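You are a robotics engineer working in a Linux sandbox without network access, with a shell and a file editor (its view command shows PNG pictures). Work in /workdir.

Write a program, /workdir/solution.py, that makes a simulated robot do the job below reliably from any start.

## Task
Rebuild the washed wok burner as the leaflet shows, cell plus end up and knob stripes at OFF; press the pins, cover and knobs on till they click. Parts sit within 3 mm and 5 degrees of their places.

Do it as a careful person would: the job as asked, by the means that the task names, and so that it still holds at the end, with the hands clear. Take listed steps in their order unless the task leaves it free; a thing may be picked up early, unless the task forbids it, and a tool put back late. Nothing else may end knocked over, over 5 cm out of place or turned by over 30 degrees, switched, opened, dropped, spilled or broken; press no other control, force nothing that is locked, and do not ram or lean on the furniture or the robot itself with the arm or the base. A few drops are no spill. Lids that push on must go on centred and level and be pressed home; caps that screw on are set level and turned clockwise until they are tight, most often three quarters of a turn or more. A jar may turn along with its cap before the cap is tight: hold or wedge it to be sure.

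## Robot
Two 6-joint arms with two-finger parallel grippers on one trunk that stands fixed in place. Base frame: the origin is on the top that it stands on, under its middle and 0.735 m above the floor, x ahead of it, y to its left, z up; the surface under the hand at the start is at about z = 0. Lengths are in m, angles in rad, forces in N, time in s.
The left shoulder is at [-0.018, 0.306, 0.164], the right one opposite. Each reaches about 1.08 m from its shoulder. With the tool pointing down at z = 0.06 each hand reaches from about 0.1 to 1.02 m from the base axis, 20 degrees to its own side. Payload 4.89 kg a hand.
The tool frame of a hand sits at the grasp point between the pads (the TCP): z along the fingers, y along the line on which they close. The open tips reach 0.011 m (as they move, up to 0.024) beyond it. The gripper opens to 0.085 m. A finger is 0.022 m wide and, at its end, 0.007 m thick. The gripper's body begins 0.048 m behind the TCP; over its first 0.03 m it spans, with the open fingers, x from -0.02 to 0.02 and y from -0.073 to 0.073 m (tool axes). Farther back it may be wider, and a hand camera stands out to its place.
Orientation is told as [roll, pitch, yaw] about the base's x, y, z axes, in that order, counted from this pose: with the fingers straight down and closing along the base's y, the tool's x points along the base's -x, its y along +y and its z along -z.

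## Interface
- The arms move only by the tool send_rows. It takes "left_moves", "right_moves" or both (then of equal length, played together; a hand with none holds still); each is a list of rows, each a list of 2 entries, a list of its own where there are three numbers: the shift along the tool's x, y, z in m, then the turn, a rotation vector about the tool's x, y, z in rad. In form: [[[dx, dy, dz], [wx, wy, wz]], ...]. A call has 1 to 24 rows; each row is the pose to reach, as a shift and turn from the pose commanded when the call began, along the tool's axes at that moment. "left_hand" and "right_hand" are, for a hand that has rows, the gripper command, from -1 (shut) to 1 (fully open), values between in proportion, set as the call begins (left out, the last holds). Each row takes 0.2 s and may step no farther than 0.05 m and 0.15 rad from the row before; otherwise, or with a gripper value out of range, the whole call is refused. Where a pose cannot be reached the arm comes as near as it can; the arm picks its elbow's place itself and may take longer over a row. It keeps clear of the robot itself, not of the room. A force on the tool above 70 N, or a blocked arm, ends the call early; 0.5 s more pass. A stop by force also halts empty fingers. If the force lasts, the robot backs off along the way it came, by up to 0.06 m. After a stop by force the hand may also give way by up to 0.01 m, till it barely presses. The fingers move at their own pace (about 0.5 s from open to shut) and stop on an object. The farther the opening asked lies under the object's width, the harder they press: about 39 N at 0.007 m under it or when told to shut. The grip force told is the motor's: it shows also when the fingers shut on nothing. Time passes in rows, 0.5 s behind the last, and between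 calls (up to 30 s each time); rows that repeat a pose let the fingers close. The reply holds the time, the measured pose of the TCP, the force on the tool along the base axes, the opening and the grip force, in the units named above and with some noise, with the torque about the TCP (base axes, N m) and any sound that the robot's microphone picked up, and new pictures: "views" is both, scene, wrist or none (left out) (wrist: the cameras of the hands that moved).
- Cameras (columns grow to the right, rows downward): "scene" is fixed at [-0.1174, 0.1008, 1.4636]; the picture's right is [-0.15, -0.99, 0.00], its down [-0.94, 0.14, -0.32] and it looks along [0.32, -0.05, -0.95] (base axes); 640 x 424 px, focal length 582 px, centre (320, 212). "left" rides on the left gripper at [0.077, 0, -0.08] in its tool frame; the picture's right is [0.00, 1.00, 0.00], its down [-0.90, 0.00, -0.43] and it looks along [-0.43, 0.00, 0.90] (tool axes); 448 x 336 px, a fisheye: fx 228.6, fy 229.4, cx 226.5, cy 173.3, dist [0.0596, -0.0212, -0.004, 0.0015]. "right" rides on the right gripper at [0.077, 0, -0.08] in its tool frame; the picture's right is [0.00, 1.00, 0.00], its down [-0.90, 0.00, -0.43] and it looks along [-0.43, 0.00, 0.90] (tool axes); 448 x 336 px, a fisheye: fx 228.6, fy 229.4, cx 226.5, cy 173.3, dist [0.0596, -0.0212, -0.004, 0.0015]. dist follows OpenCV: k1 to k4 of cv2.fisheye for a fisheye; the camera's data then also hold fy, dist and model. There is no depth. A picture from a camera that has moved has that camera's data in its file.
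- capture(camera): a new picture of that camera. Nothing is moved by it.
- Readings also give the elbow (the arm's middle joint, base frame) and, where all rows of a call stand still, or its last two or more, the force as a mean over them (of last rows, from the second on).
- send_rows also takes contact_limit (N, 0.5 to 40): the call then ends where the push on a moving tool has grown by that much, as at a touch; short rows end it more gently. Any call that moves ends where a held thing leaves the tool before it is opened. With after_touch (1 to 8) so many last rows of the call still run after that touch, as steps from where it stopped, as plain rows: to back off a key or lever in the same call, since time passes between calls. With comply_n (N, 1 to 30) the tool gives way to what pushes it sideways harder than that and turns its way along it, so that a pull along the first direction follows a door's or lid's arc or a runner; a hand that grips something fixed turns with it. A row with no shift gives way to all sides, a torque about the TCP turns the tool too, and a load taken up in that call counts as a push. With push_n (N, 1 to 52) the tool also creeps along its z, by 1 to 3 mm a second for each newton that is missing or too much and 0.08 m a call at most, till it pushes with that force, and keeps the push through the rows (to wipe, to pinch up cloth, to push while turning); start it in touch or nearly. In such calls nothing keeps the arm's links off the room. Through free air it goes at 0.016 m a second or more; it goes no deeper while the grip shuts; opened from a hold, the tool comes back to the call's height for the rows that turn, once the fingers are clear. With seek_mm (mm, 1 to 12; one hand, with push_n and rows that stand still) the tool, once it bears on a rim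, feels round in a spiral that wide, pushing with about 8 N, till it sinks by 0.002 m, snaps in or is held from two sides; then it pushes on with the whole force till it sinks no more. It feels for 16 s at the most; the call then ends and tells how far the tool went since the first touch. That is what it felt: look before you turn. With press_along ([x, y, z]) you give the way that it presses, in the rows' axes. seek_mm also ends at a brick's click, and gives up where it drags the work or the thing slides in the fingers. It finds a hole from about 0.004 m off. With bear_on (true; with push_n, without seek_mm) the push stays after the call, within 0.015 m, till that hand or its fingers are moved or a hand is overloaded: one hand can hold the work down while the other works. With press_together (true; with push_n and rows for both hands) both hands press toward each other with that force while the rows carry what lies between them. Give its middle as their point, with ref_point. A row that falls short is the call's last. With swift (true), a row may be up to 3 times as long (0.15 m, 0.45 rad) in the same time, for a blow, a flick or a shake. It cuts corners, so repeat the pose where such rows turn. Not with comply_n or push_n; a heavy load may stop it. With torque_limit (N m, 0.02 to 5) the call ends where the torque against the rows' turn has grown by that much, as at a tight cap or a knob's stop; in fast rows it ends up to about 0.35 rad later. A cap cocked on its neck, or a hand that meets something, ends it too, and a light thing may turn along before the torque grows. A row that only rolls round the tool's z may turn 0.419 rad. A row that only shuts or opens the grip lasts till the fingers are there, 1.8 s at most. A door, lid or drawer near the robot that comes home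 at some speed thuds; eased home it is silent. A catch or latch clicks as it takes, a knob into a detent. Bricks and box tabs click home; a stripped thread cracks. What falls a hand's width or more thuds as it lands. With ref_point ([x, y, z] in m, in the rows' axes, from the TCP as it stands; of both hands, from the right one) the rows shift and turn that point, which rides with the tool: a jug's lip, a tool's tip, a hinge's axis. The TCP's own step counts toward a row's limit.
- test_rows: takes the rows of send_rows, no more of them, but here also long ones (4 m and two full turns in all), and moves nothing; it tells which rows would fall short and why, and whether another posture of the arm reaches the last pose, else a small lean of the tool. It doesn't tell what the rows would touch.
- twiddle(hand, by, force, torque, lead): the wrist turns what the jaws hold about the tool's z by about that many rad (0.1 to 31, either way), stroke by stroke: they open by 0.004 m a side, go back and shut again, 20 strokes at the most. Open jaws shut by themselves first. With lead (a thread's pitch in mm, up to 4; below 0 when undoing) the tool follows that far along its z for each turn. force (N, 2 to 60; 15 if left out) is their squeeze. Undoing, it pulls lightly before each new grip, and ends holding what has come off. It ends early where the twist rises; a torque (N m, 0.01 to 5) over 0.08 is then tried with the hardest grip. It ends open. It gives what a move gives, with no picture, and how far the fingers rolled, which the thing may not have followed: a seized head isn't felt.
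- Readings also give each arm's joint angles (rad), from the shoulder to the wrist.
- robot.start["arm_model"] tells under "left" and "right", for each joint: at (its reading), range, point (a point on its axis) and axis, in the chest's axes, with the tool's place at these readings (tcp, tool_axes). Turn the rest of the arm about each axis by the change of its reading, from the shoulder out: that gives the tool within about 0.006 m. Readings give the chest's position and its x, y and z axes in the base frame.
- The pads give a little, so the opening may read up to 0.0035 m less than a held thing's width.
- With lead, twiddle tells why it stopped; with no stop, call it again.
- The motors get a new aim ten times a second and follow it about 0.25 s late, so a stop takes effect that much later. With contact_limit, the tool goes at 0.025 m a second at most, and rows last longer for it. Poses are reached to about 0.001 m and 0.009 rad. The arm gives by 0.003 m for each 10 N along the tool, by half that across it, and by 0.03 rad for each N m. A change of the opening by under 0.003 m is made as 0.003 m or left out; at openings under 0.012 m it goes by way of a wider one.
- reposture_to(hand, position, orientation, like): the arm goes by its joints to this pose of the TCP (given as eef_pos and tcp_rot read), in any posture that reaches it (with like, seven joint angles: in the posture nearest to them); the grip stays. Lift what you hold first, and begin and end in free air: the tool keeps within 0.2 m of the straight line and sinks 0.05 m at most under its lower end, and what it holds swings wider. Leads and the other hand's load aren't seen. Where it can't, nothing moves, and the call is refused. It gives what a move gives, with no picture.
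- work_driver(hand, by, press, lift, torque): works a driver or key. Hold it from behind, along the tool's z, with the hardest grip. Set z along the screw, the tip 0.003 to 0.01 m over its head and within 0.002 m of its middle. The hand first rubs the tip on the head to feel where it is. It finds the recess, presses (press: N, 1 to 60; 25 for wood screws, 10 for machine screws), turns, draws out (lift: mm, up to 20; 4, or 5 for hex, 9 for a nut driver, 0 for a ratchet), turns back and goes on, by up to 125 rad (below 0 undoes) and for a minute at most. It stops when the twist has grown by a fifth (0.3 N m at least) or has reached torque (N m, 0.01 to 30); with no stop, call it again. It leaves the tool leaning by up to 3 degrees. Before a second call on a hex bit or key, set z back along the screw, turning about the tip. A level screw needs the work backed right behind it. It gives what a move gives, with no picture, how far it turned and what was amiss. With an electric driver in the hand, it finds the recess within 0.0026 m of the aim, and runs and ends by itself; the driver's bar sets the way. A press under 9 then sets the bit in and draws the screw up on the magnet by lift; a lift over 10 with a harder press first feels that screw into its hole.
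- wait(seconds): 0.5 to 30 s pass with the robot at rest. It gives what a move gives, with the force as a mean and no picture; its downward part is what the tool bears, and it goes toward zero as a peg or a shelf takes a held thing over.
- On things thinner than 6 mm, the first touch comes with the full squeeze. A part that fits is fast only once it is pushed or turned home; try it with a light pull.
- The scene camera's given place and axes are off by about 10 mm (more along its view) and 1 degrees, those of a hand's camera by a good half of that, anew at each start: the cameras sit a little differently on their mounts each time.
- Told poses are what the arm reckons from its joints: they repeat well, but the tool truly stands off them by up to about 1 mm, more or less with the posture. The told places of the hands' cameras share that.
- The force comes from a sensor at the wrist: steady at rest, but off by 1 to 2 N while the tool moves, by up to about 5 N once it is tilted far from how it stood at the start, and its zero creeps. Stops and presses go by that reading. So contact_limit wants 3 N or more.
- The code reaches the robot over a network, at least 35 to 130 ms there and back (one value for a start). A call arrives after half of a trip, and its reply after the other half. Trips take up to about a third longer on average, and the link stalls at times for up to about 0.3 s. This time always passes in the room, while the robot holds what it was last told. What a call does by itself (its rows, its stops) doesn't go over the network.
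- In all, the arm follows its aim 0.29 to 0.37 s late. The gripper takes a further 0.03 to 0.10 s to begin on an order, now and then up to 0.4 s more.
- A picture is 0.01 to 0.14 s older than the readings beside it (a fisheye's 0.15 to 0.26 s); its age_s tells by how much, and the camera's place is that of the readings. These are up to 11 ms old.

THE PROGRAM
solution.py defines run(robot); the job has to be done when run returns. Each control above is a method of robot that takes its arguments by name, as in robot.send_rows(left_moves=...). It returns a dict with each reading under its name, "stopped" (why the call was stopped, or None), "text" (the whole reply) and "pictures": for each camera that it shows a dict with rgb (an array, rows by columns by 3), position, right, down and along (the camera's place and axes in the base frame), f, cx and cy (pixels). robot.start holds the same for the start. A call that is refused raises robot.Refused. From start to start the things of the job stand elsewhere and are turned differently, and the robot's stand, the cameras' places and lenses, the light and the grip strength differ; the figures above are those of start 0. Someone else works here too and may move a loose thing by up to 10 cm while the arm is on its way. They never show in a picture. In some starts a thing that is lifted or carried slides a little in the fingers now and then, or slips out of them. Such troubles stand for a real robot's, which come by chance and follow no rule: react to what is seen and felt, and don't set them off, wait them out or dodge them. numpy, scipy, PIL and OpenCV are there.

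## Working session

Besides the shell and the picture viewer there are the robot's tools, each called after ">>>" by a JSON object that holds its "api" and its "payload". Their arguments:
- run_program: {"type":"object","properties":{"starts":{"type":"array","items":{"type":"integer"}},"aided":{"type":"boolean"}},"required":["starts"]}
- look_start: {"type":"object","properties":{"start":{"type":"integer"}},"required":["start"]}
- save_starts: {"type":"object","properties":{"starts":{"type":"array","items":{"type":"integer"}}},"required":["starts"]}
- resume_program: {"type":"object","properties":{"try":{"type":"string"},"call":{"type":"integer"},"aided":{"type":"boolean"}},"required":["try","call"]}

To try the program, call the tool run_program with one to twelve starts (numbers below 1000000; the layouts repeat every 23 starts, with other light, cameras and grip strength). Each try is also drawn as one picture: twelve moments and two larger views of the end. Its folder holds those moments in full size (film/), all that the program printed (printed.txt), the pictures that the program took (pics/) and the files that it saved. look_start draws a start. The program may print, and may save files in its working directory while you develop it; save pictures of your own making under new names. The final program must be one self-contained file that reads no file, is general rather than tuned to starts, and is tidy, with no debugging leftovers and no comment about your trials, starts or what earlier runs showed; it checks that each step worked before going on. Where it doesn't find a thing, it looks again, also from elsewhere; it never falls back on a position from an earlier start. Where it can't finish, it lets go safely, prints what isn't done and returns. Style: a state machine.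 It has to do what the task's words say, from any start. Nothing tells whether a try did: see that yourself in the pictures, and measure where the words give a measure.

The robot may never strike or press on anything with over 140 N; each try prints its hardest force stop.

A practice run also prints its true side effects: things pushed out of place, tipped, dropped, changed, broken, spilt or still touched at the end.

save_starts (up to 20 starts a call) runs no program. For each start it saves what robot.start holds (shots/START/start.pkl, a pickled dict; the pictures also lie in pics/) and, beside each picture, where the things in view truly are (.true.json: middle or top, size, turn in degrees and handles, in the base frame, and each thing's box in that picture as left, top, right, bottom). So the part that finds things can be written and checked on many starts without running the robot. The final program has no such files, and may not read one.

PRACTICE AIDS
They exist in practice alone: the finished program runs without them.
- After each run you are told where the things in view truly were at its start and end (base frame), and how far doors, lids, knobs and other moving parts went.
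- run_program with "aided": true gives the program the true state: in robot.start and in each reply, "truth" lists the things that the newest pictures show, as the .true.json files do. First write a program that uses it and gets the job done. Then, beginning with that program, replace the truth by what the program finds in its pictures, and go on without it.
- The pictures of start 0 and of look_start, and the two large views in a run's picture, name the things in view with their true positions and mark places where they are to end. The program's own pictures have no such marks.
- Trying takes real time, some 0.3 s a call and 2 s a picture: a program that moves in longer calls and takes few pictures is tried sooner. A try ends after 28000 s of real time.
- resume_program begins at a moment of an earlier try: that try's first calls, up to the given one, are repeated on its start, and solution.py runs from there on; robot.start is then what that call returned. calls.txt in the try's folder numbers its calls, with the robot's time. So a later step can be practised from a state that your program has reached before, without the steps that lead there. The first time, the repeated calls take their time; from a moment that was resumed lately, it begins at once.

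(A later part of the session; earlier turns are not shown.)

```bash
cd /workdir && cat src/f_scene.py
```

```text
# ---------------------------------------------------------------- finding things

CELL_SIZE = 0.002
STANDING = [0.01, 0.01, 1e-6, 1e-6, 1e-6, 0.2]
LOOSE = [0.01, 0.01, 0.01, 0.3, 0.3, 0.3]
GROUND = [box((-2000, -2000, -100), (2000, 2000, 0)), tube(0, 52, 0, 20),
          tube(0, 76, 0, 60, 60, 420), tube(0, 76, 0, 60, 60, -420)]


def colour_map(image, colour):
    """How much each pixel of a balanced picture looks like the named colour."""
    red, green, blue = np.moveaxis(image, -1, 0)
    warmth = (red - blue) / (red + blue + 0.1)
    if colour == 'dark':
        return ramp(-np.maximum(np.maximum(red, green), blue), -0.55, -0.35)
    if colour == 'teal':
        return ramp((green - red) / (green + red + 0.1), 0.005, 0.035) * ramp(green, 0.3, 0.5)
    if colour == 'blue':
        return ramp(-warmth, 0.1, 0.22)
    hue = (green - blue) / np.maximum(red - blue, 0.01)
    low, high = {'red': (-0.4, 0.2), 'copper': (0.15, 0.52), 'brass': (0.52, 1.1)}[colour]
    return ramp(warmth, 0.12, 0.3) * ramp(hue, low - 0.05, low + 0.05) * ramp(-hue, -high - 0.05, -high + 0.05)


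def tint(views, point, colour):
    """How much the views show the colour at a point."""
    return np.mean([colour_map(sample(view.image, view.project(point[None])), colour) for view in views])


def chart(views, area, height, colour, hiders):
    """Edge directions and a colour on a level plane, as all the views together show them."""
    coarse = flat_grid(*(np.arange(low, high, 4 * CELL_SIZE) for low, high in area), height)
    size = (coarse.shape[1] * 4, coarse.shape[0] * 4)
    total, weights = np.zeros((*size[::-1], 3), np.float32), np.full(size[::-1], 0.15, np.float32)
    for view in views:
        pixels, seen = view.sees(coarse)
        distance = norm(coarse - view.eye)
        seen &= distance < 0.55
        if seen.any():
            seen[seen] = ~hiders.hide(coarse[seen], view.eye)
            weight = cv2.erode(np.float32(seen * np.minimum(0.3 / distance, 1.4) ** 3), np.ones((2, 2)))
            weight = cv2.resize(weight, size)
            flat = sample(view.image, cv2.resize(np.float32(pixels), size))
            total[..., :2] += grain(flat, 0.025) * weight[..., None]
            if colour:
                total[..., 2] += colour_map(flat, colour) * weight
            weights += weight
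    return total / weights[..., None], coarse[0, 0] - [1.5 * CELL_SIZE, 1.5 * CELL_SIZE, 0]


def stencil(model, rest, level):
    """What a chart shows of a thing in a resting pose, sliced at a level: its rims and its area."""
    edges = edges_moved(rest, model.edges)
    half = math.ceil((norm(edges[:, 0, :2]).max() + 0.012) / CELL_SIZE)
    offsets = np.arange(-half, half + 1) * CELL_SIZE
    grid = flat_grid(offsets, offsets, level - 0.5 * MM)
    distance = model.bulk.distance(carry(inverse(rest), grid.reshape(-1, 3))).reshape(grid.shape[:2])
    inside, around = distance < 0, (distance > 0.003) & (distance < 0.011)
    kernel = np.zeros(grid.shape, np.float32)
    kernel[..., 2] = inside / inside.sum() - 0.7 * around / around.sum()
    rims = edges[(np.abs(edges[:, 0, 2] - level) < 0.8 * MM) & (np.abs(edges[:, 1, 2]) < 0.1)]
    for place, tangent in rims[:, :2]:
        column, row = np.round(place[:2] / CELL_SIZE).astype(int) + half
        kernel[row, column, :2] -= doubled(tangent) / len(rims)
    return kernel


def spots(model, colour, level, rests, views, area, floor, hiders, count):
    """The likeliest poses of a thing that rests in one of the given ways on a floor."""
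    evidence, corner = chart(views, area, floor + level, colour, hiders)
    responses = [cv2.filter2D(evidence[..., channel], -1, kernel[..., channel], borderType=cv2.BORDER_CONSTANT)
                 for kernel in (stencil(model, rest, level) for rest in rests) for channel in range(3)]
    responses = np.reshape(responses, (len(rests), 3, *evidence.shape[:2]))
    rims, colours = responses[:, :2].sum(1), responses[:, 2]
    responses = np.minimum(colours + rims, 2 * colours) if colour else rims
    best = responses.max(0)
    rows, columns = np.nonzero((best == maximum_filter(best, 9)) & (best > 0.15))
    order = np.argsort(-best[rows, columns])[:count]
    return [shift(corner[0] + column * CELL_SIZE, corner[1] + row * CELL_SIZE, floor)
            @ rests[responses[:, row, column].argmax()] for row, column in zip(rows[order], columns[order])]


def resting(model, spin, lean):
    """The pose of a thing that leans over the origin with its lowest point at height 0."""
    pose = turn(2, spin) @ turn(0, lean) @ shift(*-model.middle)
    return shift(z=-carry(pose, model.edges[:, 0])[:, 2].min()) @ pose


def peaks(scores, count):
    """The highest peaks of scores that go round a circle."""
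    found = np.flatnonzero(scores == maximum_filter(scores, 9, mode='wrap'))
    return found[np.argsort(-scores[found])][:count]


def square(point, reach):
    return np.add.outer(point[:2], [-reach, reach])


def closest(views, point, count=5):
    """The nearest views that show a point."""
    shown = [view for view in views if view.sees(point[None])[1][0]]
    return sorted(shown, key=lambda view: norm(view.eye - point))[:count]


def stripe_turned(pose, views):
    """A knob's pose, turned so that its x runs along the white stripe, and how clear that is."""
    angles = np.linspace(0, TURN, 120, endpoint=False)
    radii = np.linspace(5, 16, 8)[:, None] * MM
    points = carry(pose, np.stack(np.broadcast_arrays(radii * np.cos(angles), radii * np.sin(angles), 0.024), -1))
    total, counts = np.zeros(len(angles)), np.full(len(angles), 0.5)
    for view in views:
        pixels, seen = view.sees(points)
        level = sample(view.image, pixels).mean(-1)
        sides = np.maximum(np.roll(level, 12, 1), np.roll(level, -12, 1))
        total += ((level - sides) / (level + sides + 0.1) * seen).sum(0)
        counts += seen.sum(0)
    score = total / counts
    near = np.abs(wrap(angles - angles[score.argmax()])) < 0.3
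    mean = (np.maximum(score - score.max() / 2, 0) * near * np.exp(1j * angles)).sum()
    return pose @ turn(2, np.angle(mean)), score.max()


def stripe_aligned(pose, views):
    """A knob's pose, turned so that its x runs exactly along the edges of its stripe."""
    pose = stripe_turned(pose, views)[0]
    stripe = fit(STRIPE, pose, views, [MM, MM, 1e-6, 1e-6, 1e-6, 0.1], None, (3, 2, 1.5, 1.5), pose[:3, :3])
    return pose @ turn(2, between(pose, stripe)[1][2])


def held_pose(model, expected, views, down):
    """A held part's pose in the tool's frame, and the views that still show it so.

    Since the older views it may have slid down the pads.
    """
    sag = 0.05 if model in (PAN, RING) else 0.01
    slack, newest = [2 * MM, 0.7 * MM, 0.5 * MM, sag, 0.015, 0.01], views[-1:]
    if model is KNOB:
        expected = stripe_aligned(expected, newest)
    pose = fit(model, expected, views, slack, None, (4, 3, 2, 1.5))
    slid = best_shift(model, pose, newest, np.outer(np.arange(3, 13, 0.5) * MM, down))[1]
    slid = fit(model, slid, newest, slack, None, (3, 2, 1.5))
    trace('held', round(match(model, pose, newest), 2), round(match(model, slid, newest), 2), ((slid - pose)[:3, 3] / MM).round(1))  # dev
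    if match(model, slid, newest) > max(match(model, pose, newest) + 0.15, 0.4):
        pose, views = slid, newest
    return (stripe_aligned(pose, newest) if model is KNOB else pose), views


def astray(kind, pose, seat):
    """How far a part is off its seat, as a share of the 3 mm and 5 degrees that are allowed."""
    error = inverse(seat) @ pose
    angle = tilt(error) if kind.round else norm(between(seat, pose)[1])
    return max(norm(carry(error, kind.model.middle) - kind.model.middle) / 0.003, angle / math.radians(5))


@dataclass(eq=False)
class Part:
    kind: Kind
    pose: np.ndarray = None      # None while it isn't known to lie anywhere
    seat: np.ndarray = None      # in the case's frame, once it sits there
    last: np.ndarray = None      # the point at which it went missing

    @property
    def middle(self):
        return carry(self.pose, self.kind.model.middle)


class Scene:
    """What is known of the table and the things on it."""

    def __init__(self, robot_balls):
        self.mounts = {hand: np.eye(4) for hand in HANDS}
        self.case = self.mat = self.leaflet = None
        self.parts = [Part(kind) for kind in KINDS for _ in kind.seats]
        low = (robot_balls[:, :3] - robot_balls[:, 3:]).min(0)
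        high = (robot_balls[:, :3] + robot_balls[:, 3:]).max(0)
        self.far = max(high[0], 0.7)
        self.right, self.left = min(low[1], -BASE[1] - 0.1), max(high[1], BASE[1] + 0.1)

    @property
    def area(self):
        return (-0.05, self.far - 0.02), (self.right + 0.02, self.left - 0.02)

    def within(self, area):
        return np.clip(area, *np.transpose(self.area)[:, :, None])

    def things(self, *without):
        """The solids of all that has been found."""
        known = [(CASE, self.case), (MAT, self.mat), (LEAFLET, self.leaflet)]
        known += [(part.kind.model, part.pose) for part in self.parts if part not in without]
        return GROUND + [solid for model, pose in known if pose is not None for solid in moved(pose, model.solids)]

    def on_case(self, case):
        """The solids of the seated parts, for a case at this pose."""
        return GROUND + [solid for part in self.parts if part.seat is not None
                         for solid in moved(case @ part.seat, part.kind.model.solids)]

    def fixtures(self):
        return self.things(*self.parts)

    def walls(self):
        return [box((-2000, -3000, 0), (2000, self.right / MM, 2000)),
                box((-2000, self.left / MM, 0), (2000, 3000, 2000)),
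                box((self.far / MM, -2000, 0), (3000, 2000, 2000))]

    def find_walls(self, views):
        """The table's edges, where the bright top meets the darker walls."""
        def edge(places, others, across):
            points = flat_grid(places, others) if across == 0 else flat_grid(others, places).swapaxes(0, 1)
            total, counts = 0, 10
            for view in views:
                pixels, seen = view.sees(points)
                level = np.log(sample(view.image, pixels).mean(-1) + 0.05)
                seen = seen[:, :-4] & seen[:, 4:]
                total += (np.clip(level[:, :-4] - level[:, 4:], -0.3, 0.3) * seen).sum(0)
                counts += seen.sum(0)
            score = total / counts
            return places[score.argmax() + 2] if score.max() > 0.13 else None

        along = np.arange(0, 0.6, 0.02)
        found = (edge(np.arange(-0.45, -1.2, -0.002), along, 1), edge(np.arange(0.45, 1.2, 0.002), along, 1),
                 edge(np.arange(0.6, 1.0, 0.002), np.arange(-0.5, 0, 0.02), 0))
        self.right, self.left, self.far = (old if new is None else new for old, new
                                           in zip((self.right, self.left, self.far), found))
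        return dict(zip(('right', 'left', 'far'), found))

    def burner_spots(self, views):
        """The likeliest places of the case's black ring."""
        return spots(CASE, 'dark', 0.1, [np.eye(4)], views, self.area, 0, Solids(self.walls()), 2)

    def find_case(self, hand, views):
        """Tries every heading of the case, and keeps the first that bears a close fit."""
        own = [view for view in views if view.hand == hand]
        for spot in self.burner_spots(own):
            near = closest(own, carry(spot, [0, 0, 0.1]), 4)
            poses = [spot @ turn(2, spin) for spin in np.arange(0, TURN, 0.07)]
            scores = np.array([sum(best_shift(CASE, pose, [view], nearby(0.016, 0.002))[0] for view in near)
                               for pose in poses])
            for index in peaks(scores, 2):
                self.case = poses[index]
                if self.calibrate(hand, views):
                    return True
                self.case = None
        return False

    def calibrate(self, hand, views):
        """Fits the case and the way that this hand's camera sits on its mount."""
        own = [view for view in views if view.hand == hand]
        case = self.case
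        for reaches in ((14, 12, 10, 8, 6), (6, 4, 3), (3, 2, 1.5)):
            hiders = Solids(self.on_case(case))
            case = fit(CASE, case, own, STANDING, hiders, reaches, calibrate=True)
        trace('calibrate', hand, match(CASE, case, own, hiders), case[:2, 3], heading(case))  # dev
        if match(CASE, case, own, hiders) < 0.68:
            self.mounts[hand] = np.eye(4)
            return False
        self.case = case
        for part in self.parts:
            part.pose = part.pose if part.seat is None else case @ part.seat
        return True

    def find_leaflet(self, views):
        hiders = Solids(moved(self.case, CASE.solids))
        score, pose = max((best_shift(LEAFLET, shift(x, y), views, nearby(0.03, 0.004), hiders)
                           for x in self.far - np.array([0.17, 0.23])
                           for y in np.arange(self.right + 0.23, self.left - 0.2, 0.06)), key=lambda entry: entry[0])
        self.leaflet = pose if score > 0.2 else None

    def find_mat(self, views):
        """Finds the drying board by its colour, and its heading by its edges and the racked arms."""
        self.mat = None
        hiders = Solids(self.things())
        evidence, corner = chart(views, self.area, 0.008, 'teal', hiders)
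        teal = cv2.GaussianBlur(np.float32(evidence[..., 2] > 0.2), (0, 0), 40, borderType=cv2.BORDER_CONSTANT)
        middle = corner + CELL_SIZE * np.r_[np.unravel_index(teal.argmax(), teal.shape)[::-1], 0]
        near = closest(views, middle, 5)
        scores, poses = zip(*(best_shift(MAT, shift(*middle[:2]) @ turn(2, spin) @ shift(*-MAT.middle[:2]),
                                         near, nearby(0.036, 0.003), hiders) for spin in np.arange(0, TURN, 0.045)))
        best = 0.3
        for index in peaks(np.array(scores), 4):
            pose = fit(MAT, poses[index], near, STANDING, hiders)
            racked = np.mean([match(ARM, pose @ place, near, hiders) for place in seats(RACK, 0)])
            score = match(MAT, pose, near, hiders) + racked - 0.15
            trace('mat', score, racked, pose[:2, 3], heading(pose))  # dev
            if score > best:
                best, self.mat = score, pose

    def grounded(self, points):
        """The points on the table, the mat or the deck that lie straight under or over these."""
        points, fixtures = np.array(points) * [1, 1, 0], Solids(self.fixtures())
        for height in (8, 15, DECK):
            points[fixtures.distance(points + 2 * MM * UP) < 0, 2] = height * MM
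        return points

    def settled(self, model, pose):
        """The pose with the thing's lowest point on the ground under its middle."""
        ground = self.grounded([carry(pose, model.middle)])[0, 2]
        return shift(z=ground - carry(pose, model.edges[:, 0])[:, 2].min()) @ pose

    def propped(self, model, pose):
        """The pose with one side raised, where the thing stands across the mat's edge."""
        middle, points = carry(pose, model.middle), carry(pose, model.edges[::3, 0])
        heights = np.minimum(self.grounded(points)[:, 2], 8 * MM)
        if np.ptp(heights) == 0:
            return pose
        uphill = unit((heights - heights.mean()) @ points * [1, 1, 0])
        lean = 5.5 * MM / ((points - middle) @ uphill).max()
        return nudged(pose, middle, np.r_[0, 0, 5.5 * MM - points[:, 2].min(), np.cross(uphill, UP) * min(lean, 0.4)])

    def homes(self, kind):
        return [] if self.mat is None else [self.mat @ home for home in kind.homes]

    def measure(self, kind, guess, views, hiders):
        """A score and a refined pose; the guess's height and lean hold unless others fit clearly better."""
        model, results = kind.model, []
        for pose, slack, handicap in ((guess, STANDING, 0), (self.propped(model, guess), LOOSE, 0.06)):
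            pose = best_shift(model, pose, views, nearby(0.006, 0.0015), hiders)[1]
            if model is KNOB:
                pose = stripe_turned(fit(model, pose, views, slack, hiders, (4, 3)), views)[0]
            pose = fit(model, pose, views, slack, hiders, (4, 3, 2, 1.5))
            points = carry(pose, model.edges[::3, 0])
            afloat = hiders.distance(points).min() > 3 * MM or points[:, 2].min() < -3 * MM
            results.append((match(model, pose, views, hiders) - handicap - 0.3 * afloat, pose))
        score, pose = max(results, key=lambda entry: entry[0])
        if model is CELL and tilt(pose) > 1:
            pose = max((pose, pose @ shift(z=0.0595) @ DOWN), key=lambda way: tint(views, carry(way, 0.008 * UP), 'red'))
        mistaken = (model in (KNOB, COVER) and (stripe_turned(pose, views)[1] > 0.1) != (model is KNOB)
                    or model is PIN and (tint(views, carry(pose, model.middle), 'copper') > 0.3) != (kind.colour == 'copper'))
        return score - 0.3 * mistaken, pose

    def scan(self, kind, rests, points, views, count):
        """Tries a part's outline in each resting pose all round each point; gives the best poses."""
        things, shifts, tried = Solids(self.things()), nearby(0.012, 0.0015), []
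        points = self.grounded(points)
        points = points[things.distance(points + 0.02 * UP) > -0.008]
        distances = [np.where(view.sees(points + 0.02 * UP)[1] & ~things.hide(points + 0.035 * UP, view.eye),
                              norm(points - view.eye), 9) for view in views]
        for point, distance in zip(points, np.transpose(distances)):
            near = [views[index] for index in np.argsort(distance)[:4] if distance[index] < 0.4]
            around = point + nearby(0.012, 0.002) + 0.01 * UP
            if sum(norm(sample(view.grain, view.project(around))).max() > 0.3 for view in near) > 1:
                tried += sorted((best_shift(kind.model, shift(*point) @ rest, near, shifts) for rest in rests),
                                key=lambda entry: -entry[0])[:2]
        poses = (pose for _, pose in sorted(tried, key=lambda entry: -entry[0]))
        return list(itertools.islice((pose for pose in poses if self.vacant(kind, pose)), count))

    def guesses(self, kind, views, area, floors, toppled):
        """Poses at which a part of this kind may stand or, with toppled, may lie or lean."""
        model, hiders = kind.model, Solids(self.things())
        spins = np.arange(0, TURN, TURN / 24)
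        upright = [resting(model, spin, 0) for spin in (spins if model is ARM else [0])]
        sides = (1, -1) if model is ARM else (1,)
        leaning, lying = ([resting(model, spin, side * lean) for spin in spins for side in sides for lean in leans]
                          for leans in ((0.45, 0.9), (TURN / 4,)))
        if kind.colour == 'white':
            points = flat_grid(*(np.arange(low + 0.012, high, 0.024) for low, high in area)).reshape(-1, 3)
            return self.scan(kind, leaning + lying if toppled else upright, points, views, 10)
        level, rests = (kind.lying, lying) if toppled else (kind.level, upright)
        found = [self.settled(model, spot) for floor in floors for spot in
                 spots(model, kind.colour, level * MM, rests, views, area, floor, hiders, len(kind.seats) + 5)]
        if toppled and found:
            return found + self.scan(kind, leaning, [carry(pose, model.middle) for pose in found], views, 6)
        return self.homes(kind) + found

    def candidates(self, kind, views, guesses):
        """Scores and poses of what may be parts of this kind."""
        model, hiders, found = kind.model, Solids(self.things()), []
        for guess in guesses:
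            middle = carry(guess, model.middle)
            near = closest(views, middle)
            taken = any(score > 0.65 and norm(carry(pose, model.middle) - middle) < 0.012 for score, pose in found)
            if len(near) > 1 and not taken and self.vacant(kind, guess, 0.006):
                found.append(self.measure(kind, guess, near, hiders))
        return found

    def vacant(self, kind, pose, overlap=0.5 * MM):
        """Whether a part could be there without running into what is known."""
        cores = [carry(pose @ place, [max(middle, 0), 0, 0]) for place, _, middle in kind.model.solids]
        solids = [solid for solid in self.things() + self.walls() if solid[0][2, 3] > 0.016 or solid[2] >= 0]
        return Solids(solids).distance(np.array(cores)).min() > -overlap

    def find_parts(self, views, area, floors=(0.004,), toppled=False):
        """Looks for the parts whose places aren't known: the plainest first, as they hide the others."""
        plain, dark = ('blue', 'brass', 'red', 'copper'), ('dark', None)
        for colours, least in ((plain, 0.58), (dark, 0.62), (plain + dark, 0.5), (('white',), 0.48)):
            missing = [part for part in self.parts if part.pose is None and part.kind.colour in colours
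                       and (part.kind.lying or not toppled)]
            found = [(score, kind, pose) for kind in dict.fromkeys(part.kind for part in missing) for score, pose
                     in self.candidates(kind, views, self.guesses(kind, views, area, floors, toppled))]
            for score, kind, pose in sorted(found, key=lambda entry: -entry[0]):
                part = next((part for part in missing if part.kind is kind and part.pose is None), None)
                ok = part and score > least and self.vacant(kind, pose)  # dev
                found_trace(self, kind, score, pose, ok)  # dev
                if part and score > least and self.vacant(kind, pose):
                    part.pose = pose

    def fit_case(self, views, hiders):
        """The case's pose as these views show it, or None if it isn't about where it was."""
        hiders = Solids(self.on_case(self.case) + hiders)
        case = fit(CASE, self.case, views, [2 * MM, 2 * MM, 0.5 * MM, 0.002, 0.002, 0.01], hiders, (4, 3, 2, 1.5))
        trace('case', (between(self.case, case)[0] / MM).round(2), between(self.case, case)[1].round(4), round(match(CASE, case, views, hiders), 2))  # dev
        return case if match(CASE, case, views, hiders) > 0.35 else None

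    def measure_seated(self, part, views, seat):
        """A part's pose at its seat: snug unless another fits clearly better; None if it isn't there."""
        model, hiders = part.kind.model, Solids(self.things(part)[1:])
        starts = [(seat, [MM, MM, 0.3 * MM, 0.005, 0.005, 0.01], 0)]
        starts += [(shift(z=share * part.kind.entry * MM) @ seat, LOOSE, 0.12) for share in (0, 0.5, 1)]
        results = []
        for pose, slack, handicap in starts:
            pose = fit(model, pose, views, slack, hiders, (6, 4, 3, 2, 1.5) if handicap else (3, 2, 1.5))
            results.append((match(model, pose, views, hiders) - handicap, pose))
        score, pose = max(results, key=lambda entry: entry[0])
        pose = stripe_aligned(pose, views) if model is KNOB else pose
        trace('seated', part.kind.name, [round(float(r[0]), 2) for r in results], (between(seat, pose)[0] / MM).round(1), np.degrees(between(seat, pose)[1]).round(1), round(astray(part.kind, pose, seat), 2))  # dev
        return pose if score > 0.25 else None
```

```bash
cd /workdir && cat src/g_plan.py src/h_worker.py
```

```text
# ---------------------------------------------------------------- choosing where to look from

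CAMERA = shift(0.077, 0, -0.08) @ turn(1, -0.445) @ turn(2, TURN / 4)


def seconds(a, b):
    """About how long the tool takes from one pose to another."""
    move, spin = between(a, b)
    return max(norm(move) / 0.2, norm(spin) / 0.65)


def viewpoint(target, yaw, lean, distance):
    """The tool pose that has the target in the clear part of the picture, above the fingers."""
    return shift(*target) @ turn(2, yaw) @ turn(1, -lean) @ DOWN @ shift(*-carry(CAMERA, [0, -0.15 * distance, distance]))


def in_sight(camera, points, hiders, robot_balls):
    """Which points a camera at this pose would show."""
    eye = camera[:3, 3]
    x, y, z = carry(inverse(camera), points).T
    seen = (np.abs(x) < 1.1 * z) & (np.abs(y) < 0.72 * z)
    rays, centres = points[seen] - eye, robot_balls[:, :3] - eye
    outside = norm(centres) > robot_balls[:, 3] + 0.01
    centres, radii = centres[outside], robot_balls[outside, 3] + 0.004
    along = unit(rays) @ centres.T
    blocked = (along > 0) & (along < norm(rays)[:, None]) & (norm(centres) ** 2 - along ** 2 < radii ** 2)
    seen[seen] = ~blocked.any(1)
    if seen.any():
        seen[seen] = ~hiders.hide(points[seen], eye)
    return seen


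class Curiosity:
    """How much a further picture would tell about some points, after the views so far."""

    def __init__(self, points, near, views, hiders, slope=0.0):
        self.points, self.near, self.hiders, self.slope = points, near, hiders, slope
        self.past = []
        for view in views:
            seen = view.sees(points)[1]
            if seen.any():
                seen[seen] = ~hiders.hide(points[seen], view.eye)
                self.past.append((self.clarity(view.eye) * seen, unit(view.eye - points)))

    def clarity(self, eye):
        sight = eye - self.points
        slope = np.arccos(unit(sight)[:, 2])
        return ramp(-norm(sight), -1.5 * self.near, -self.near) * ramp(slope, self.slope - 0.6, self.slope)

    def left(self, eye=None):
        """For each point, the share that is still unknown, as seen from an eye or from anywhere."""
        share = np.ones(len(self.points))
        for clarity, sight in self.past:
            alike = 0 if eye is None else ramp((unit(eye - self.points) * sight).sum(1), 0.6, 0.98)
            share *= 1 - clarity * (0.65 + 0.33 * alike)
        return share

    def gain(self, camera, robot_balls):
        eye = camera[:3, 3]
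        return (self.left(eye) * self.clarity(eye)) @ in_sight(camera, self.points, self.hiders, robot_balls)


# ---------------------------------------------------------------- choosing a grip

HOVER = 0.055
RELEASE = 0.008
PAD = 11
SPINS = [turn(2, k * TURN / 24) for k in range(24)]
LEANS = (0, 0.2, -0.2, 0.4, -0.4, 0.6, -0.6, 0.8, -0.8, 1.0, -1.0)


@dataclass
class Plan:
    hand: str
    hold: np.ndarray       # the tool's pose in the part's frame
    opening: float
    goal: np.ndarray       # where the part is to be put


def holds(kind):
    """The ways to hold a part, the surest first: cost, the tool's pose and the opening to come with.

    The pads' lowest corner lies near the foot of the band, and their tips cross the part's axis
    in their middle or toward one side.
    """
    low, high = kind.band
    centre = shift(kind.wall * MM, 0, 0) if kind.model is ARM else shift(0, kind.wall * MM, 0)
    lifts = (0, 3, -3) + ((-10,) if kind.model is PIN else ())
    found = []
    for lean, lift, aside, spare, flip in itertools.product(
            LEANS, lifts, (0, -5, 5), (22, 9), (0, TURN / 2) if kind.wall else (0,)):
        slant = abs(math.sin(lean))
        foot = low + lift + (PAD + aside) * slant
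        contact = min(high - foot, (PAD - aside) / (slant + 1e-9))
        if contact > 3.5 and (lean or not aside):
            hold = (centre @ shift(z=foot * MM) @ turn(2, flip) @ turn(1, lean) @ DOWN
                    @ shift(-aside * np.sign(lean) * MM, 0, -fingertip(kind.thickness * MM)))
            cost = 3 * abs(lean) + 0.2 * abs(lift) + 0.04 * (aside + 5) + 0.6 * (spare < 20) + 2 * ramp(-contact, -8, -3)
            found.append((cost, hold, (kind.thickness + spare) * MM))
    return sorted(found, key=lambda entry: entry[0])


class Planner:
    """Finds a hand and a hold with which a part can be both taken and put."""

    def __init__(self, arms, scene, part):
        self.arms, self.part = arms, part
        self.solids = scene.things(part) + scene.walls()
        self.gauges = {hand: arms.gauge(hand, Solids(self.solids), PARKED) for hand in HANDS}

    def around(self, point):
        return Solids([solid for solid in self.solids if Solids([solid]).distance(point[None])[0] < 0.22])

    def cost(self, hand, pose, nearby_solids, fingers):
        """How awkward it is to come down to this tool pose; infinite if it can't be done."""
        if pose[2, 2] > -0.4 or nearby_solids.gap(placed(pose, fingers)) < 0.8 * MM:
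            return math.inf
        joints = [joints_for(hand, shift(z=height) @ pose) for height in (0, HOVER, HOVER + 0.04)]
        gaps = [nearby_solids.gap(placed(shift(z=height) @ pose, fingers)) for height in (0, 0.012, 0.03)]
        if min(gaps) < 0.8 * MM or any(q is None for q in joints):
            return math.inf
        gap, own = np.min([self.gauges[hand](q, PALM_BALLS, fingers) for q in joints], 0)
        if gap < 0.005 or own < 0.004:
            return math.inf
        q = joints[0]
        return (3 * ramp(-gaps[0], -0.006, 0) + 2 * ramp(-gaps[1], -0.012, 0) + 2 * ramp(-gap, -0.025, 0)
                + 2 * ramp(-own, -0.03, 0) + 3 * ramp(-q[2], -0.9, -0.2) + 2 * ramp(abs(q[5]), 2.4, 3)
                + 3 * (1 + pose[2, 2]))

    def best(self, goal, chance=0.0):
        """The cheapest plan; chance blurs the costs so that a second try differs from the first."""
        part, kind = self.part, self.part.kind
        spins = SPINS[:1] if kind.model is ARM else SPINS
        at_part, at_goal = self.around(part.middle), self.around(goal[:3, 3])
        closed = finger_balls(kind.thickness * MM)
        released = np.vstack([closed, finger_balls(kind.thickness * MM + RELEASE)])
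        lowest, plan = math.inf, None
        for extra, hold, opening in holds(kind):
            opened = np.vstack([closed, finger_balls(opening)])
            for hand in HANDS if extra < lowest - 2 else ():
                takes = np.array([self.cost(hand, part.pose @ spin @ hold, at_part, opened) for spin in spins])
                if extra + takes.min() >= lowest:
                    continue
                puts = np.array([self.cost(hand, goal @ spin @ hold, at_goal, released) for spin in spins])
                rolls = [[0 if q is None else q[5] for q in (joints_for(hand, pose @ spin @ hold) for spin in spins)]
                         for pose in (part.pose, goal)]
                total = extra + takes[:, None] + puts + 0.3 * np.abs(np.subtract.outer(*rolls))
                total += 0.3 * np.abs(rolls[0] - self.arms.joints(hand)[5])[:, None] + self.arms.parked(hand)
                total += chance * self.arms.random.random(total.shape)
                if not kind.round:
                    total[~np.eye(len(spins), dtype=bool)] = math.inf
                take, put = np.unravel_index(total.argmin(), total.shape)
                if total[take, put] < lowest:
                    lowest = total[take, put]
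                    plan = Plan(hand, spins[take] @ hold, opening, goal @ spins[put] @ inverse(spins[take]))
        trace('plan', kind.name, plan and plan.hand, round(lowest, 2))  # dev
        return plan


# ---------------------------------------------------------------- going about the table

class Worker:
    """Moves the hands among the things that are known, and looks for those that aren't."""

    def __init__(self, robot):
        self.robot, self.arms = robot, Arms(robot)
        self.scene = Scene(self.robot_balls())
        self.views = [self.view(hand, robot.start) for hand in HANDS]
        self.held = None

    def robot_balls(self, hand=None, q=None):
        """The whole robot, with one arm at other joint angles if they are given."""
        arms = self.arms
        joints = {hand: q, OTHER[hand]: PARKED} if hand else {side: arms.joints(side) for side in HANDS}
        return np.vstack([TRUNK_BALLS] + [
            body_balls(side, joints[side], np.vstack([PALM_BALLS, finger_balls(arms.width(side))])) for side in HANDS])

    def view(self, hand, reply):
        dump(self, hand, reply)  # dev
        return View(reply['pictures'][hand], hand, self.scene.mounts, self.robot_balls())

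    def snap(self, hand):
        self.views.append(self.view(hand, self.robot.capture(camera=hand)))
        return self.views[-1]

    def obstacles(self):
        """The known things, and room for those that may not have been seen."""
        scene = self.scene
        solids = scene.things(self.held) + [box((-2000, -2000, 0), (2000, 2000, 135 if scene.case is None else 62))]
        if scene.leaflet is None:
            solids.append(box((scene.far / MM - 130, -2000, 0), (2000, 2000, 280)))
        return solids

    def lifted(self, hand, pose, tool_balls):
        """Joint angles that hold the tool as far over a pose as it takes to clear the things."""
        things, found = Solids(self.obstacles()), None
        for height in np.arange(0, 0.2, 0.01):
            above = shift(z=height) @ pose
            q = joints_for(hand, above)
            if q is not None:
                found = q
            if q is None or things.gap(placed(above, tool_balls)) > TRAVEL_GAP:
                break
        return found

    def path(self, hand, pose, width=None):
        arms = self.arms
        tool_balls = np.vstack([arms.tool_balls(hand), finger_balls(width or arms.width(hand))])
        gaps = arms.gauge(hand, Solids(self.obstacles() + self.scene.walls()), arms.joints(OTHER[hand]))
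        leave, arrive = (self.lifted(hand, end, tool_balls) for end in (arms.pose(hand), pose))
        if arrive is None:
            return None
        route = arms.route(hand, arms.joints(hand) if leave is None else leave, arrive, lambda q: gaps(q, tool_balls))
        return route and [arms.joints(hand), *route, joints_for(hand, pose)]

    def travel(self, hand, pose, width=None, rest=2):
        """Takes a hand to a pose, over the things and with the other arm out of the way."""
        self.park(OTHER[hand])
        self.go(hand, self.path(hand, pose, width), width=width, rest=rest)

    def go(self, hand, path, **options):
        if not path:
            raise Trouble(f'the {hand} arm finds no clear way')
        stopped = self.arms.follow(hand, path, **options)
        if stopped:
            raise Trouble(f'the {hand} arm was stopped on its way: {stopped}')

    def park(self, hand):
        if not self.arms.parked(hand):
            path = self.path(hand, tool_pose(hand, PARKED))
            if not path and not self.arms.parked(OTHER[hand]):
                self.go(OTHER[hand], self.path(OTHER[hand], tool_pose(OTHER[hand], PARKED)), rest=0)
                path = self.path(hand, tool_pose(hand, PARKED))
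            self.go(hand, path, rest=0)

    def look(self, points, near, hands=HANDS, slope=0.0, yaws=(0, TURN), least=0.0):
        """Takes the picture that tells most about the points for the time that it costs."""
        arms, random = self.arms, self.arms.random
        curiosity = Curiosity(points, near, self.views, Solids(self.scene.things(self.held)), slope)
        unknown = curiosity.left() ** 3 + 1e-9
        solids = Solids(self.obstacles() + self.scene.walls())
        gauges = {hand: arms.gauge(hand, solids, PARKED) for hand in hands}
        tool_balls = np.vstack([PALM_BALLS, finger_balls(OPEN)])
        options = []
        for _ in range(1500):
            hand, target = random.choice(hands), points[random.choice(len(points), p=unknown / unknown.sum())]
            pose = viewpoint(target, random.uniform(*yaws), random.uniform(slope / 2 - 0.15, slope + 0.35),
                             near * random.uniform(0.75, 1.1))
            q = joints_for(hand, pose)
            if q is not None and np.all(np.array(gauges[hand](q, tool_balls)) > (0.012, 0.005)):
                gain = curiosity.gain(pose @ CAMERA, self.robot_balls(hand, q))
                time = 5 + seconds(arms.pose(hand), pose) + np.abs(q - arms.joints(hand))[5] + 5 * arms.parked(hand)
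                options.append((gain / time * (gain > least), hand, pose))
                if len(options) == 70:
                    break
        for worth, hand, pose in sorted(options, key=lambda option: -option[0])[:3]:
            if worth > 0:
                self.park(OTHER[hand])
                path = self.path(hand, pose, OPEN)
                if path:
                    self.go(hand, path, width=OPEN)
                    trace('look', hand, pose[:3, 3].round(2), round(worth, 2), round(curiosity.left().sum(), 1))  # dev
                    return self.snap(hand)
        return None

    def table_points(self, area):
        """Points just over the table, the mat and the deck where a part could be."""
        points = flat_grid(*(np.arange(low + 0.015, high, 0.03) for low, high in self.scene.within(area)))
        points = self.scene.grounded(points.reshape(-1, 3)) + 0.02 * UP
        return points[Solids(self.scene.fixtures()).distance(points) > 0]

    def calibrate(self, hand):
        """Looks at the case from several sides until it and the camera's mount are known."""
        scene = self.scene
        for attempt in range(9):
            rings = [scene.case] if scene.case is not None else scene.burner_spots(self.views)[:1]
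            centre, reach = (rings[0], 0.14) if rings and attempt % 6 < 4 else (shift(0.35), 0.3)
            yaw = 1.1 * (attempt % 3 - 1)
            self.look(carry(centre, nearby(reach, reach / 3) + 0.105 * UP), 0.32, (hand,), yaws=(yaw - 0.25, yaw + 0.25))
            if attempt >= 2 and (scene.find_case if scene.case is None else scene.calibrate)(hand, self.views):
                return
        raise Trouble('the case was not found')

    def sweep(self, hand):
        """Looks over the half of the table that is on this hand's side."""
        scene = self.scene
        for _ in range(12):
            scene.find_walls(self.views)
            middle = scene.case[1, 3]
            side = (middle, scene.left) if hand == 'left' else (scene.right, middle)
            if not self.look(self.table_points((scene.area[0], side)), 0.33, (hand,), slope=0.3, least=22):
                return

    def examine(self, points, count, least):
        """Takes close, slanting pictures of the points while they still tell enough."""
        for _ in range(count):
            if not self.look(points, 0.21, slope=0.55, least=least):
                return
```

```bash
cd /workdir && cat src/i_job.py; cat dev/hooks.py dev/build.py dev/ev.py dev/log.sh
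```

```text
# ---------------------------------------------------------------- the state machine

MOST_SETBACKS = 8


class Job(Worker):
    """Each state is a method that does one step, checks it and returns the next state."""

    def __init__(self, robot):
        super().__init__(robot)
        self.part = self.seat = self.plan = self.target = None
        self.clicked = False
        self.setbacks = 0

    def work(self):
        state = self.survey
        while state:
            trace('--', state.__name__, round(self.arms.reply['t'], 1))  # dev
            try:
                state = state()
            except Trouble as trouble:
                print(f'Trouble with the {self.part.kind.name if self.part else "survey"}: {trouble}')
                self.setbacks += 1
                state = self.recover if self.part and self.setbacks <= MOST_SETBACKS else self.give_up

    def survey(self):
        scene = self.scene
        self.calibrate('left')
        self.sweep('left')
        scene.find_leaflet(self.views)
        self.calibrate('right')
        self.sweep('right')
        for hand in HANDS:
            scene.calibrate(hand, self.views)
        scene.find_mat(self.views)
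        scene.find_parts(self.views)
        trace('coarse done')  # dev
        points = [part.middle for part in scene.parts if part.pose is not None and part.kind.model.size < 0.05] * 4
        if scene.mat is not None:
            points += list(self.table_points(square(carry(scene.mat, MAT.middle), 0.25)))
        self.examine(np.array(points), 14, 10)
        for part in scene.parts:
            part.pose = None
        scene.find_mat(self.views)
        scene.find_parts(self.views)
        after_survey(self)  # dev
        return self.choose

    def choose(self):
        parts = self.scene.parts
        part = next((part for part in parts if part.seat is None), None)
        if part is None:
            return self.finish
        if part is not self.part:
            self.part, self.setbacks = part, 0
            print('Next:', part.kind.name)
        self.seat = next(seat for seat in part.kind.seats if not any(seat is other.seat for other in parts))
        return self.search if part.pose is None else self.reach

    def search(self):
        """Looks for the part around where it went missing, then over the whole table."""
        scene, part = self.scene, self.part
        self.views = []
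        areas = [] if part.last is None else [square(part.last, 0.13), square(part.last, 0.25)]
        for area in areas + [scene.area] * 3:
            self.examine(self.table_points(area), 3 if area is not scene.area else 8, 4)
            scene.find_parts(self.views, area, (0.004, DECK * MM))
            if part.pose is not None:
                return self.reach
        self.setbacks = MOST_SETBACKS
        raise Trouble('it was not found')

    def lose(self, point):
        self.part.pose, self.part.last = None, point
        self.held, self.arms.load[self.plan.hand] = None, np.zeros((0, 4))

    def reach(self):
        """Brings a hand over the part and makes sure that it is still there."""
        scene, part = self.scene, self.part
        model = part.kind.model
        self.plan = plan = Planner(self.arms, scene, part).best(scene.case @ self.seat, min(self.setbacks, 3))
        if plan is None:
            raise Trouble('no grip was found')
        trace('hold', *between(DOWN, plan.hold), plan.opening)  # dev
        self.travel(plan.hand, shift(z=HOVER) @ part.pose @ plan.hold, plan.opening)
        views, hiders = [self.snap(plan.hand)], Solids(scene.things(part))
        slack = [0.004, 0.004, 1e-6, 1e-6, 1e-6, 1e-6 if part.kind.round else 0.05]
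        pose = fit(model, part.pose, views, slack, hiders, (4, 3, 2, 1.5))
        score = match(model, pose, views, hiders)
        trace('hover', ((pose - part.pose)[:3, 3] / MM).round(1), score)  # dev
        note(self, model, pose)  # dev
        if score < (0.2 if model is PIN else 0.4):
            self.lose(part.middle)
            raise Trouble('it is no longer where it was')
        part.pose = pose
        return self.take

    def move(self, pose, step, **options):
        stopped = self.arms.line(self.plan.hand, pose, step, **options)
        if stopped:
            raise Trouble(f'the hand was stopped: {stopped}')

    def gripping(self):
        return abs(self.arms.width(self.plan.hand) - self.part.kind.thickness * MM) < 3 * MM

    def take(self):
        """Comes down gently, grips the part and lifts it."""
        arms, part, plan = self.arms, self.part, self.plan
        hand, pose = plan.hand, part.pose @ plan.hold
        self.move(shift(z=0.03) @ pose, 0.025, rest=0)
        stopped = arms.line(hand, pose, 0.005, contact_limit=8)
        trace('down', stopped, between(arms.pose(hand), pose)[0] / MM, arms.force(hand))  # dev
        self.snap(hand)  # dev
        if not stopped:
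            plan.hold = inverse(part.pose) @ arms.pose(hand)
            arms.grip(hand, 0)
            trace('grip', arms.width(hand), arms.force(hand), arms.reply[hand + '_grip_force'])  # dev
        if stopped or not self.gripping():
            arms.grip(hand, plan.opening)
            self.move(shift(z=HOVER) @ pose, 0.015)
            self.lose(part.middle)
            raise Trouble('the fingers did not close on it')
        self.held = part
        points = part.kind.model.edges[:, 0]
        points = carry(inverse(plan.hold), points[::len(points) // 60 + 1])
        arms.load[hand] = np.column_stack([points, np.full(len(points), 2 * MM)])
        self.move(shift(z=HOVER) @ pose, 0.015)
        trace('lift', arms.width(hand), arms.force(hand), arms.reply[hand + '_wrist_torque'], extras(arms.reply))  # dev
        self.snap(hand)  # dev
        return self.bring

    def aim(self):
        """Measures the case and the held part in one picture, and gives the tool's pose at the seat."""
        arms, scene, part, plan = self.arms, self.scene, self.part, self.plan
        if not self.gripping():
            raise Trouble('it has slipped out')
        model, tool, views = part.kind.model, arms.pose(plan.hand), [self.snap(plan.hand)]
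        held = scene.measure_held(part.kind, tool, tool @ inverse(plan.hold), views)
        hiders = Solids(moved(held, model.solids) + [solid for other in scene.parts if other.seat is not None
                                                    for solid in moved(other.pose, other.kind.model.solids)])
        case = fit(CASE, scene.case, views, [0.002, 0.002, 0.0005, 0.002, 0.002, 0.01], hiders, (4, 3, 2, 1.5))
        trace('aim held', ((held - tool @ inverse(plan.hold))[:3, 3] / MM).round(2), between(tool @ inverse(plan.hold), held)[1].round(3),  # dev
              'case', (between(scene.case, case)[0] / MM).round(2), between(scene.case, case)[1].round(4), round(match(CASE, case, views, hiders), 2))  # dev
        note(self, model, held)  # dev
        note(self, CASE, case)  # dev
        plan.hold = inverse(held) @ tool
        return case @ inverse(scene.case) @ plan.goal @ plan.hold

    def bring(self):
        """Carries the part to just over its seat."""
        part, plan = self.part, self.plan
        entry = part.kind.entry * MM
        self.travel(plan.hand, shift(z=entry + 0.035) @ plan.goal @ plan.hold)
        self.move(shift(z=entry + 0.007) @ self.aim(), 0.025)
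        self.target = self.aim()
        return self.insert

    def short(self):
        """How far the hand still is over its pose at the seat."""
        return (self.arms.pose(self.plan.hand) - self.target)[2, 3]

    def push(self, force, rows, **options):
        arms, hand = self.arms, self.plan.hand
        pose = arms.pose(hand)
        arms.send(hand, [pose] * rows, push_n=force, press_along=(-pose[2, :3]).tolist(), **options)
        self.clicked |= 'snap' in arms.reply['text']
        report(self, 'push')  # dev

    def insert(self):
        """Lowers the part till it touches, feels for the way in where it is caught, and presses it home."""
        arms, kind = self.arms, self.part.kind
        self.move(shift(z=(kind.entry + 4) * MM) @ self.target, 0.025, rest=0)
        arms.line(self.plan.hand, shift(z=-0.008) @ self.target, 0.002, contact_limit=5)
        report(self, 'in')  # dev
        self.clicked = 'snap' in arms.reply['text']
        if self.short() > (0.0045 if kind.press else 0.002):
            self.push(max(kind.press, 10), 3, seek_mm=4)
        if not self.gripping():
            raise Trouble('it has slipped out')
        if self.short() > (0.0045 if kind.press else 0.0025):
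            raise Trouble('it did not go in')
        for _ in range(2):
            if kind.press and not self.clicked:
                self.push(kind.press, 8)
        return self.release

    def release(self):
        arms, part, plan = self.arms, self.part, self.plan
        hand = plan.hand
        arms.grip(hand, part.kind.thickness * MM + RELEASE)
        trace('open', arms.width(hand), arms.force(hand), extras(arms.reply))  # dev
        self.held, arms.load[hand] = None, np.zeros((0, 4))
        part.pose, part.seat = plan.goal, self.seat
        self.move(shift(z=0.045) @ arms.pose(hand), 0.015)
        return self.press if part.kind.press and not self.clicked else self.check

    def press(self):
        """Presses on the part's top with the closed fingers."""
        arms, part, hand = self.arms, self.part, self.plan.hand
        top = part.kind.model.edges[:, 0, 2].max()
        self.target = part.pose @ shift(z=top + fingertip(0)) @ turn(2, heading(inverse(part.pose) @ arms.pose(hand) @ DOWN)) @ DOWN
        self.move(shift(z=0.02) @ self.target, 0.02, **{'width': 0})
        arms.line(hand, shift(z=-0.005) @ self.target, 0.002, contact_limit=5)
        report(self, 'top')  # dev
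        for _ in range(2):
            if not self.clicked:
                self.push(34, 8)
        self.move(shift(z=0.02) @ self.target, 0.02)
        return self.check

    def check(self):
        arms, scene, part, hand = self.arms, self.scene, self.part, self.plan.hand
        arms.grip(hand, OPEN)
        views = [self.snap(hand)]
        hiders = Solids(scene.things(part))
        pose = fit(part.kind.model, part.pose, views, [0.001, 0.001, 0.005, 0.01, 0.01, 0.05], hiders, (6, 4, 3, 2, 1.5))
        trace('check', (between(part.pose, pose)[0] / MM).round(2), between(part.pose, pose)[1].round(3), match(part.kind.model, pose, views, hiders))  # dev
        note(self, part.kind.model, pose)  # dev
        return self.choose

    def recover(self):
        """Tries the seat again with a part that is still held, else starts over with it."""
        if self.held:
            arms, hand = self.arms, self.plan.hand
            arms.grip(hand, 0)
            trace('recover', arms.width(hand), extras(arms.reply))  # dev
            self.snap(hand)  # dev
            if self.gripping():
                self.move(shift(z=0.03) @ arms.pose(hand), 0.01)
                return self.bring
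            self.lose(arms.pose(hand)[:3, 3])
        return self.choose

    def finish(self):
        self.views = []  # dev
        self.examine(carry(self.scene.case, nearby(0.14, 0.04) + [-0.04, 0, 0.11]), 4, 3)  # dev
        for hand in HANDS:
            self.park(hand)
        print('All parts are in place.')

    def give_up(self):
        print('Not done:', ', '.join(part.kind.name for part in self.scene.parts if part.seat is None))


def run(robot):
    Job(robot).work()


# ---- development hooks
import pickle, time, re
np.set_printoptions(suppress=True, linewidth=200, precision=4)
SNAPS = []
LOG = open('trace.txt', 'w')
_print = print
def print(*a, **k):
    _print(*a, file=LOG, flush=True)
    if str(a[0]).startswith(('Not', 'All', 'Trouble')): _print(' '.join(map(str, a))[:150])
STATE = ['']
def trace(*a):
    if a[0] == '--': STATE[0] = a[1]
    if a[0] == 'coarse done': STATE[0] = 'close'
    print('   ', *[round(float(x), 4) if isinstance(x, (float, np.floating)) else x for x in a], flush=True)
def dump(w, hand, reply):
    SNAPS.append(dict(hand=hand, pic={**reply['pictures'][hand], 'rgb': cv2.imencode('.png', reply['pictures'][hand]['rgb'])[1]}, pose=w.arms.pose(hand), t=w.arms.reply['t'],
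                      q={k: w.arms.joints(k) for k in HANDS}, w={k: w.arms.width(k) for k in HANDS}, notes=[], truth=reply.get('truth'), state=STATE[0], mounts=dict(w.scene.mounts),
                      case=w.scene.case, mat=w.scene.mat, leaflet=w.scene.leaflet, walls=(w.scene.right, w.scene.left, w.scene.far),
                      parts=[(p.pose, p.seat) for p in w.scene.parts], held=getattr(w, 'held', None) and w.scene.parts.index(w.held)))
    print(f'    [snap {len(SNAPS) - 1} {hand}]')
def found_trace(scene, kind, score, pose, ok):
    if ok or score > 0.42: trace(kind.name, round(score, 2), (carry(pose, kind.model.middle) / MM).round(), round(tilt(pose), 2), 'TAKEN' if ok else '')
def note(w, model, pose):
    SNAPS[-1]['notes'].append((next(k for k, v in globals().items() if v is model and k.isupper()), pose))
def extras(reply):
    t = reply['text']; s = str(reply['stopped'])
    if 'force on the tool changed' in s: s = 'TOUCH'
    return s + ' | ' + ' '.join(l for l in t.split('\n') if not re.match(r'\s*(left_|right_|chest|t:|head pan|truth|.* joints allow|.*force on the tool changed)', l))[:300]
def report(w, what):
    a, h = w.arms, w.plan.hand
    trace(what, ((a.pose(h) - w.target)[:3, 3] / MM).round(2), a.force(h), a.width(h), extras(a.reply))
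def after_survey(w):
    s = w.scene
    print('case', s.case[:3, 3], heading(s.case), 'walls', s.right, s.left, s.far, 'cpu', time.process_time())
    for p in s.parts: print('  ', p.kind.name, None if p.pose is None else ((p.middle / MM).round(1), round(tilt(p.pose), 2)))
    if 'STOP_AFTER_SURVEY' in globals(): raise SystemExit
_run = run
def run(robot):
    try:
        _run(robot)
    except SystemExit:
        pass
    finally:
        print('cpu', time.process_time())
        pickle.dump(SNAPS, open('shots.pkl', 'wb'))
import glob, sys, re
src=''.join(open(f).read() for f in sorted(glob.glob('/workdir/src/[a-y]_*.py')))
if '--final' in sys.argv:
    src=''.join(l for l in src.splitlines(True) if not l.rstrip().endswith('# dev'))
else:
    src+=open('/workdir/dev/hooks.py').read()
    for a in sys.argv[1:]:
        src+='\n'+(open(a).read() if a.endswith('.py') else a)+'\n'
compile(src,'solution.py','exec')
open('/workdir/solution.py','w').write(src); print(len(src.splitlines()),'lines')
exec(open('/workdir/dev/lib.py').read())
np.set_printoptions(suppress=True, linewidth=200, precision=3)
VERB='-v' in sys.argv
def trace(*a):
    if VERB: print('   ',*a)
def truth(s):
    out={}
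    for f in glob.glob(f'/workdir/shots/{s%23}/pics/*.true.json'):
        for t in json.load(open(f))['things']: out[t['name'],tuple(np.round(t['centre'],3))]=t
    return list(out.values())
def true_mat(s):
    A=sorted([t for t in truth(s) if 'arm' in t['name']],key=lambda t:t['centre'][1]); c=np.mean([t['centre'] for t in A],0)
    d=np.subtract(A[-1]['centre'],A[0]['centre']); return shift(c[0],c[1])@turn(2,math.atan2(-d[0],d[1]))
def survey_views(run):
    S=Scene(TRUNK_BALLS); V,_=load_views(run,S.mounts)
    V=[v for v in V if (v.info['state'] in ('','survey','close') if 'state' in v.info else not any(p[0] is not None for p in v.info.get('parts',[])))]
    return S,V
def prepared(run):
    S,V=survey_views(run); f=f'/workdir/runs/{run}/prep.pkl'
    if not os.path.exists(f):
        assert S.find_case('left',[v for v in V if v.hand=='left'][:4]) or S.find_case('left',V)
        for h in HANDS: S.calibrate(h,V)
        S.find_walls(V); S.find_leaflet(V)
        pickle.dump((S.case,dict(S.mounts),S.leaflet,S.right,S.left,S.far),open(f,'wb'))
    S.case,m,S.leaflet,S.right,S.left,S.far=pickle.load(open(f,'rb')); S.mounts.update(m)
    return S,V
def start_of(run): return int(run.split('start')[1])
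RUNS=[a for a in sys.argv[1:] if 'start' in a] or [os.path.basename(os.path.dirname(f)) for f in sorted(glob.glob('/workdir/runs/012_*/shots.pkl')) if '011_start93' not in f and '011_start104' not in f]
def pmap(fn,runs=None):
    import multiprocessing as mp
    cv2.setNumThreads(1)
    with mp.Pool(2) as P:
        for r in P.imap(fn,runs or RUNS): print(r,flush=True)
class FakeRobot:
    class Refused(Exception): pass
    def __init__(s,q,w=None):
        s.start={'t':0,'text':'','stopped':None}
        for h in HANDS:
            T=tool_pose(h,q[h]); s.start[h+'_eef_pos']=T[:3,3]; s.start[h+'_tcp_rot']=Rotation.from_matrix((T@inverse(DOWN))[:3,:3]).as_euler('xyz')
            s.start[h+'_joint angles']=np.insert(q[h],2,0); s.start[h+'_width']=w[h] if w else 0.085
def snaps(run): return pickle.load(open(f'/workdir/runs/{run}/shots.pkl','rb'))
def scene_at(s,S=None):
    S=S or Scene(TRUNK_BALLS); S.mounts.update(s['mounts']); S.case,S.mat,S.leaflet=s['case'],s['mat'],s['leaflet']; S.right,S.left,S.far=s['walls']
    for p,(pose,seat) in zip(S.parts,s['parts']): p.pose,p.seat=pose,seat
    return S
def things_of(s):
    t=s.get('truth') or []
    return t['things'] if isinstance(t,dict) else t
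def all_truth(run):
    """truth at the survey, from every picture"""
    out=[]
    for t in [t for s in snaps(run) if s.get('state') in ('','survey','close') for t in things_of(s)][::-1]+truth(start_of(run)):
        if not any(u['name']==t['name'] and (norm(np.subtract(u['centre'],t['centre']))<0.02 or t['name'].split()[-1] not in ('arm','knob','bezel')) for u in out): out.append(t)
    return out
KEY={'drip pan':'pan','white spark pin':'white','copper flame sensor':'copper','burner head':'head','flame ring':'ring','centre burner':'centre','support arm':'arm','cell':'red','cell cover':'cover','bezel':'bezel','knob':'knob'}
def true_scene(run):
    """scene with parts at their true places (upright); copper from the run's own findings"""
    S,V=prepared(run); T=all_truth(run); S.mat=true_mat(start_of(run)); used=[]
    for p in S.parts:
        for t in T:
            if KEY[p.kind.name] in t['name'] and not any(t is u for u in used):
                used.append(t); p.pose=shift(*t['centre'])@turn(2,math.radians(t['yaw']+(90 if p.kind.model is KNOB else 0)))@shift(*-p.kind.model.middle); p.true=t; break
    return S,V
def found_scene(run):
    """scene with the mat and parts as the run itself had them after the survey (white pin left out)"""
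    S,V=prepared(run); s=[s for s in snaps(run) if s['state'] not in ('','survey','close')]
    if not s: return true_scene(run)
    S.mat=s[0]['mat'] if s[0]['mat'] is not None else true_mat(start_of(run))
    for p,(pose,_) in zip(S.parts,s[0]['parts']): p.pose=pose
    S.parts[1].pose=None
    return S,V
#!/bin/bash
cut -c1-${2:-210} /workdir/runs/$1/trace.txt
```

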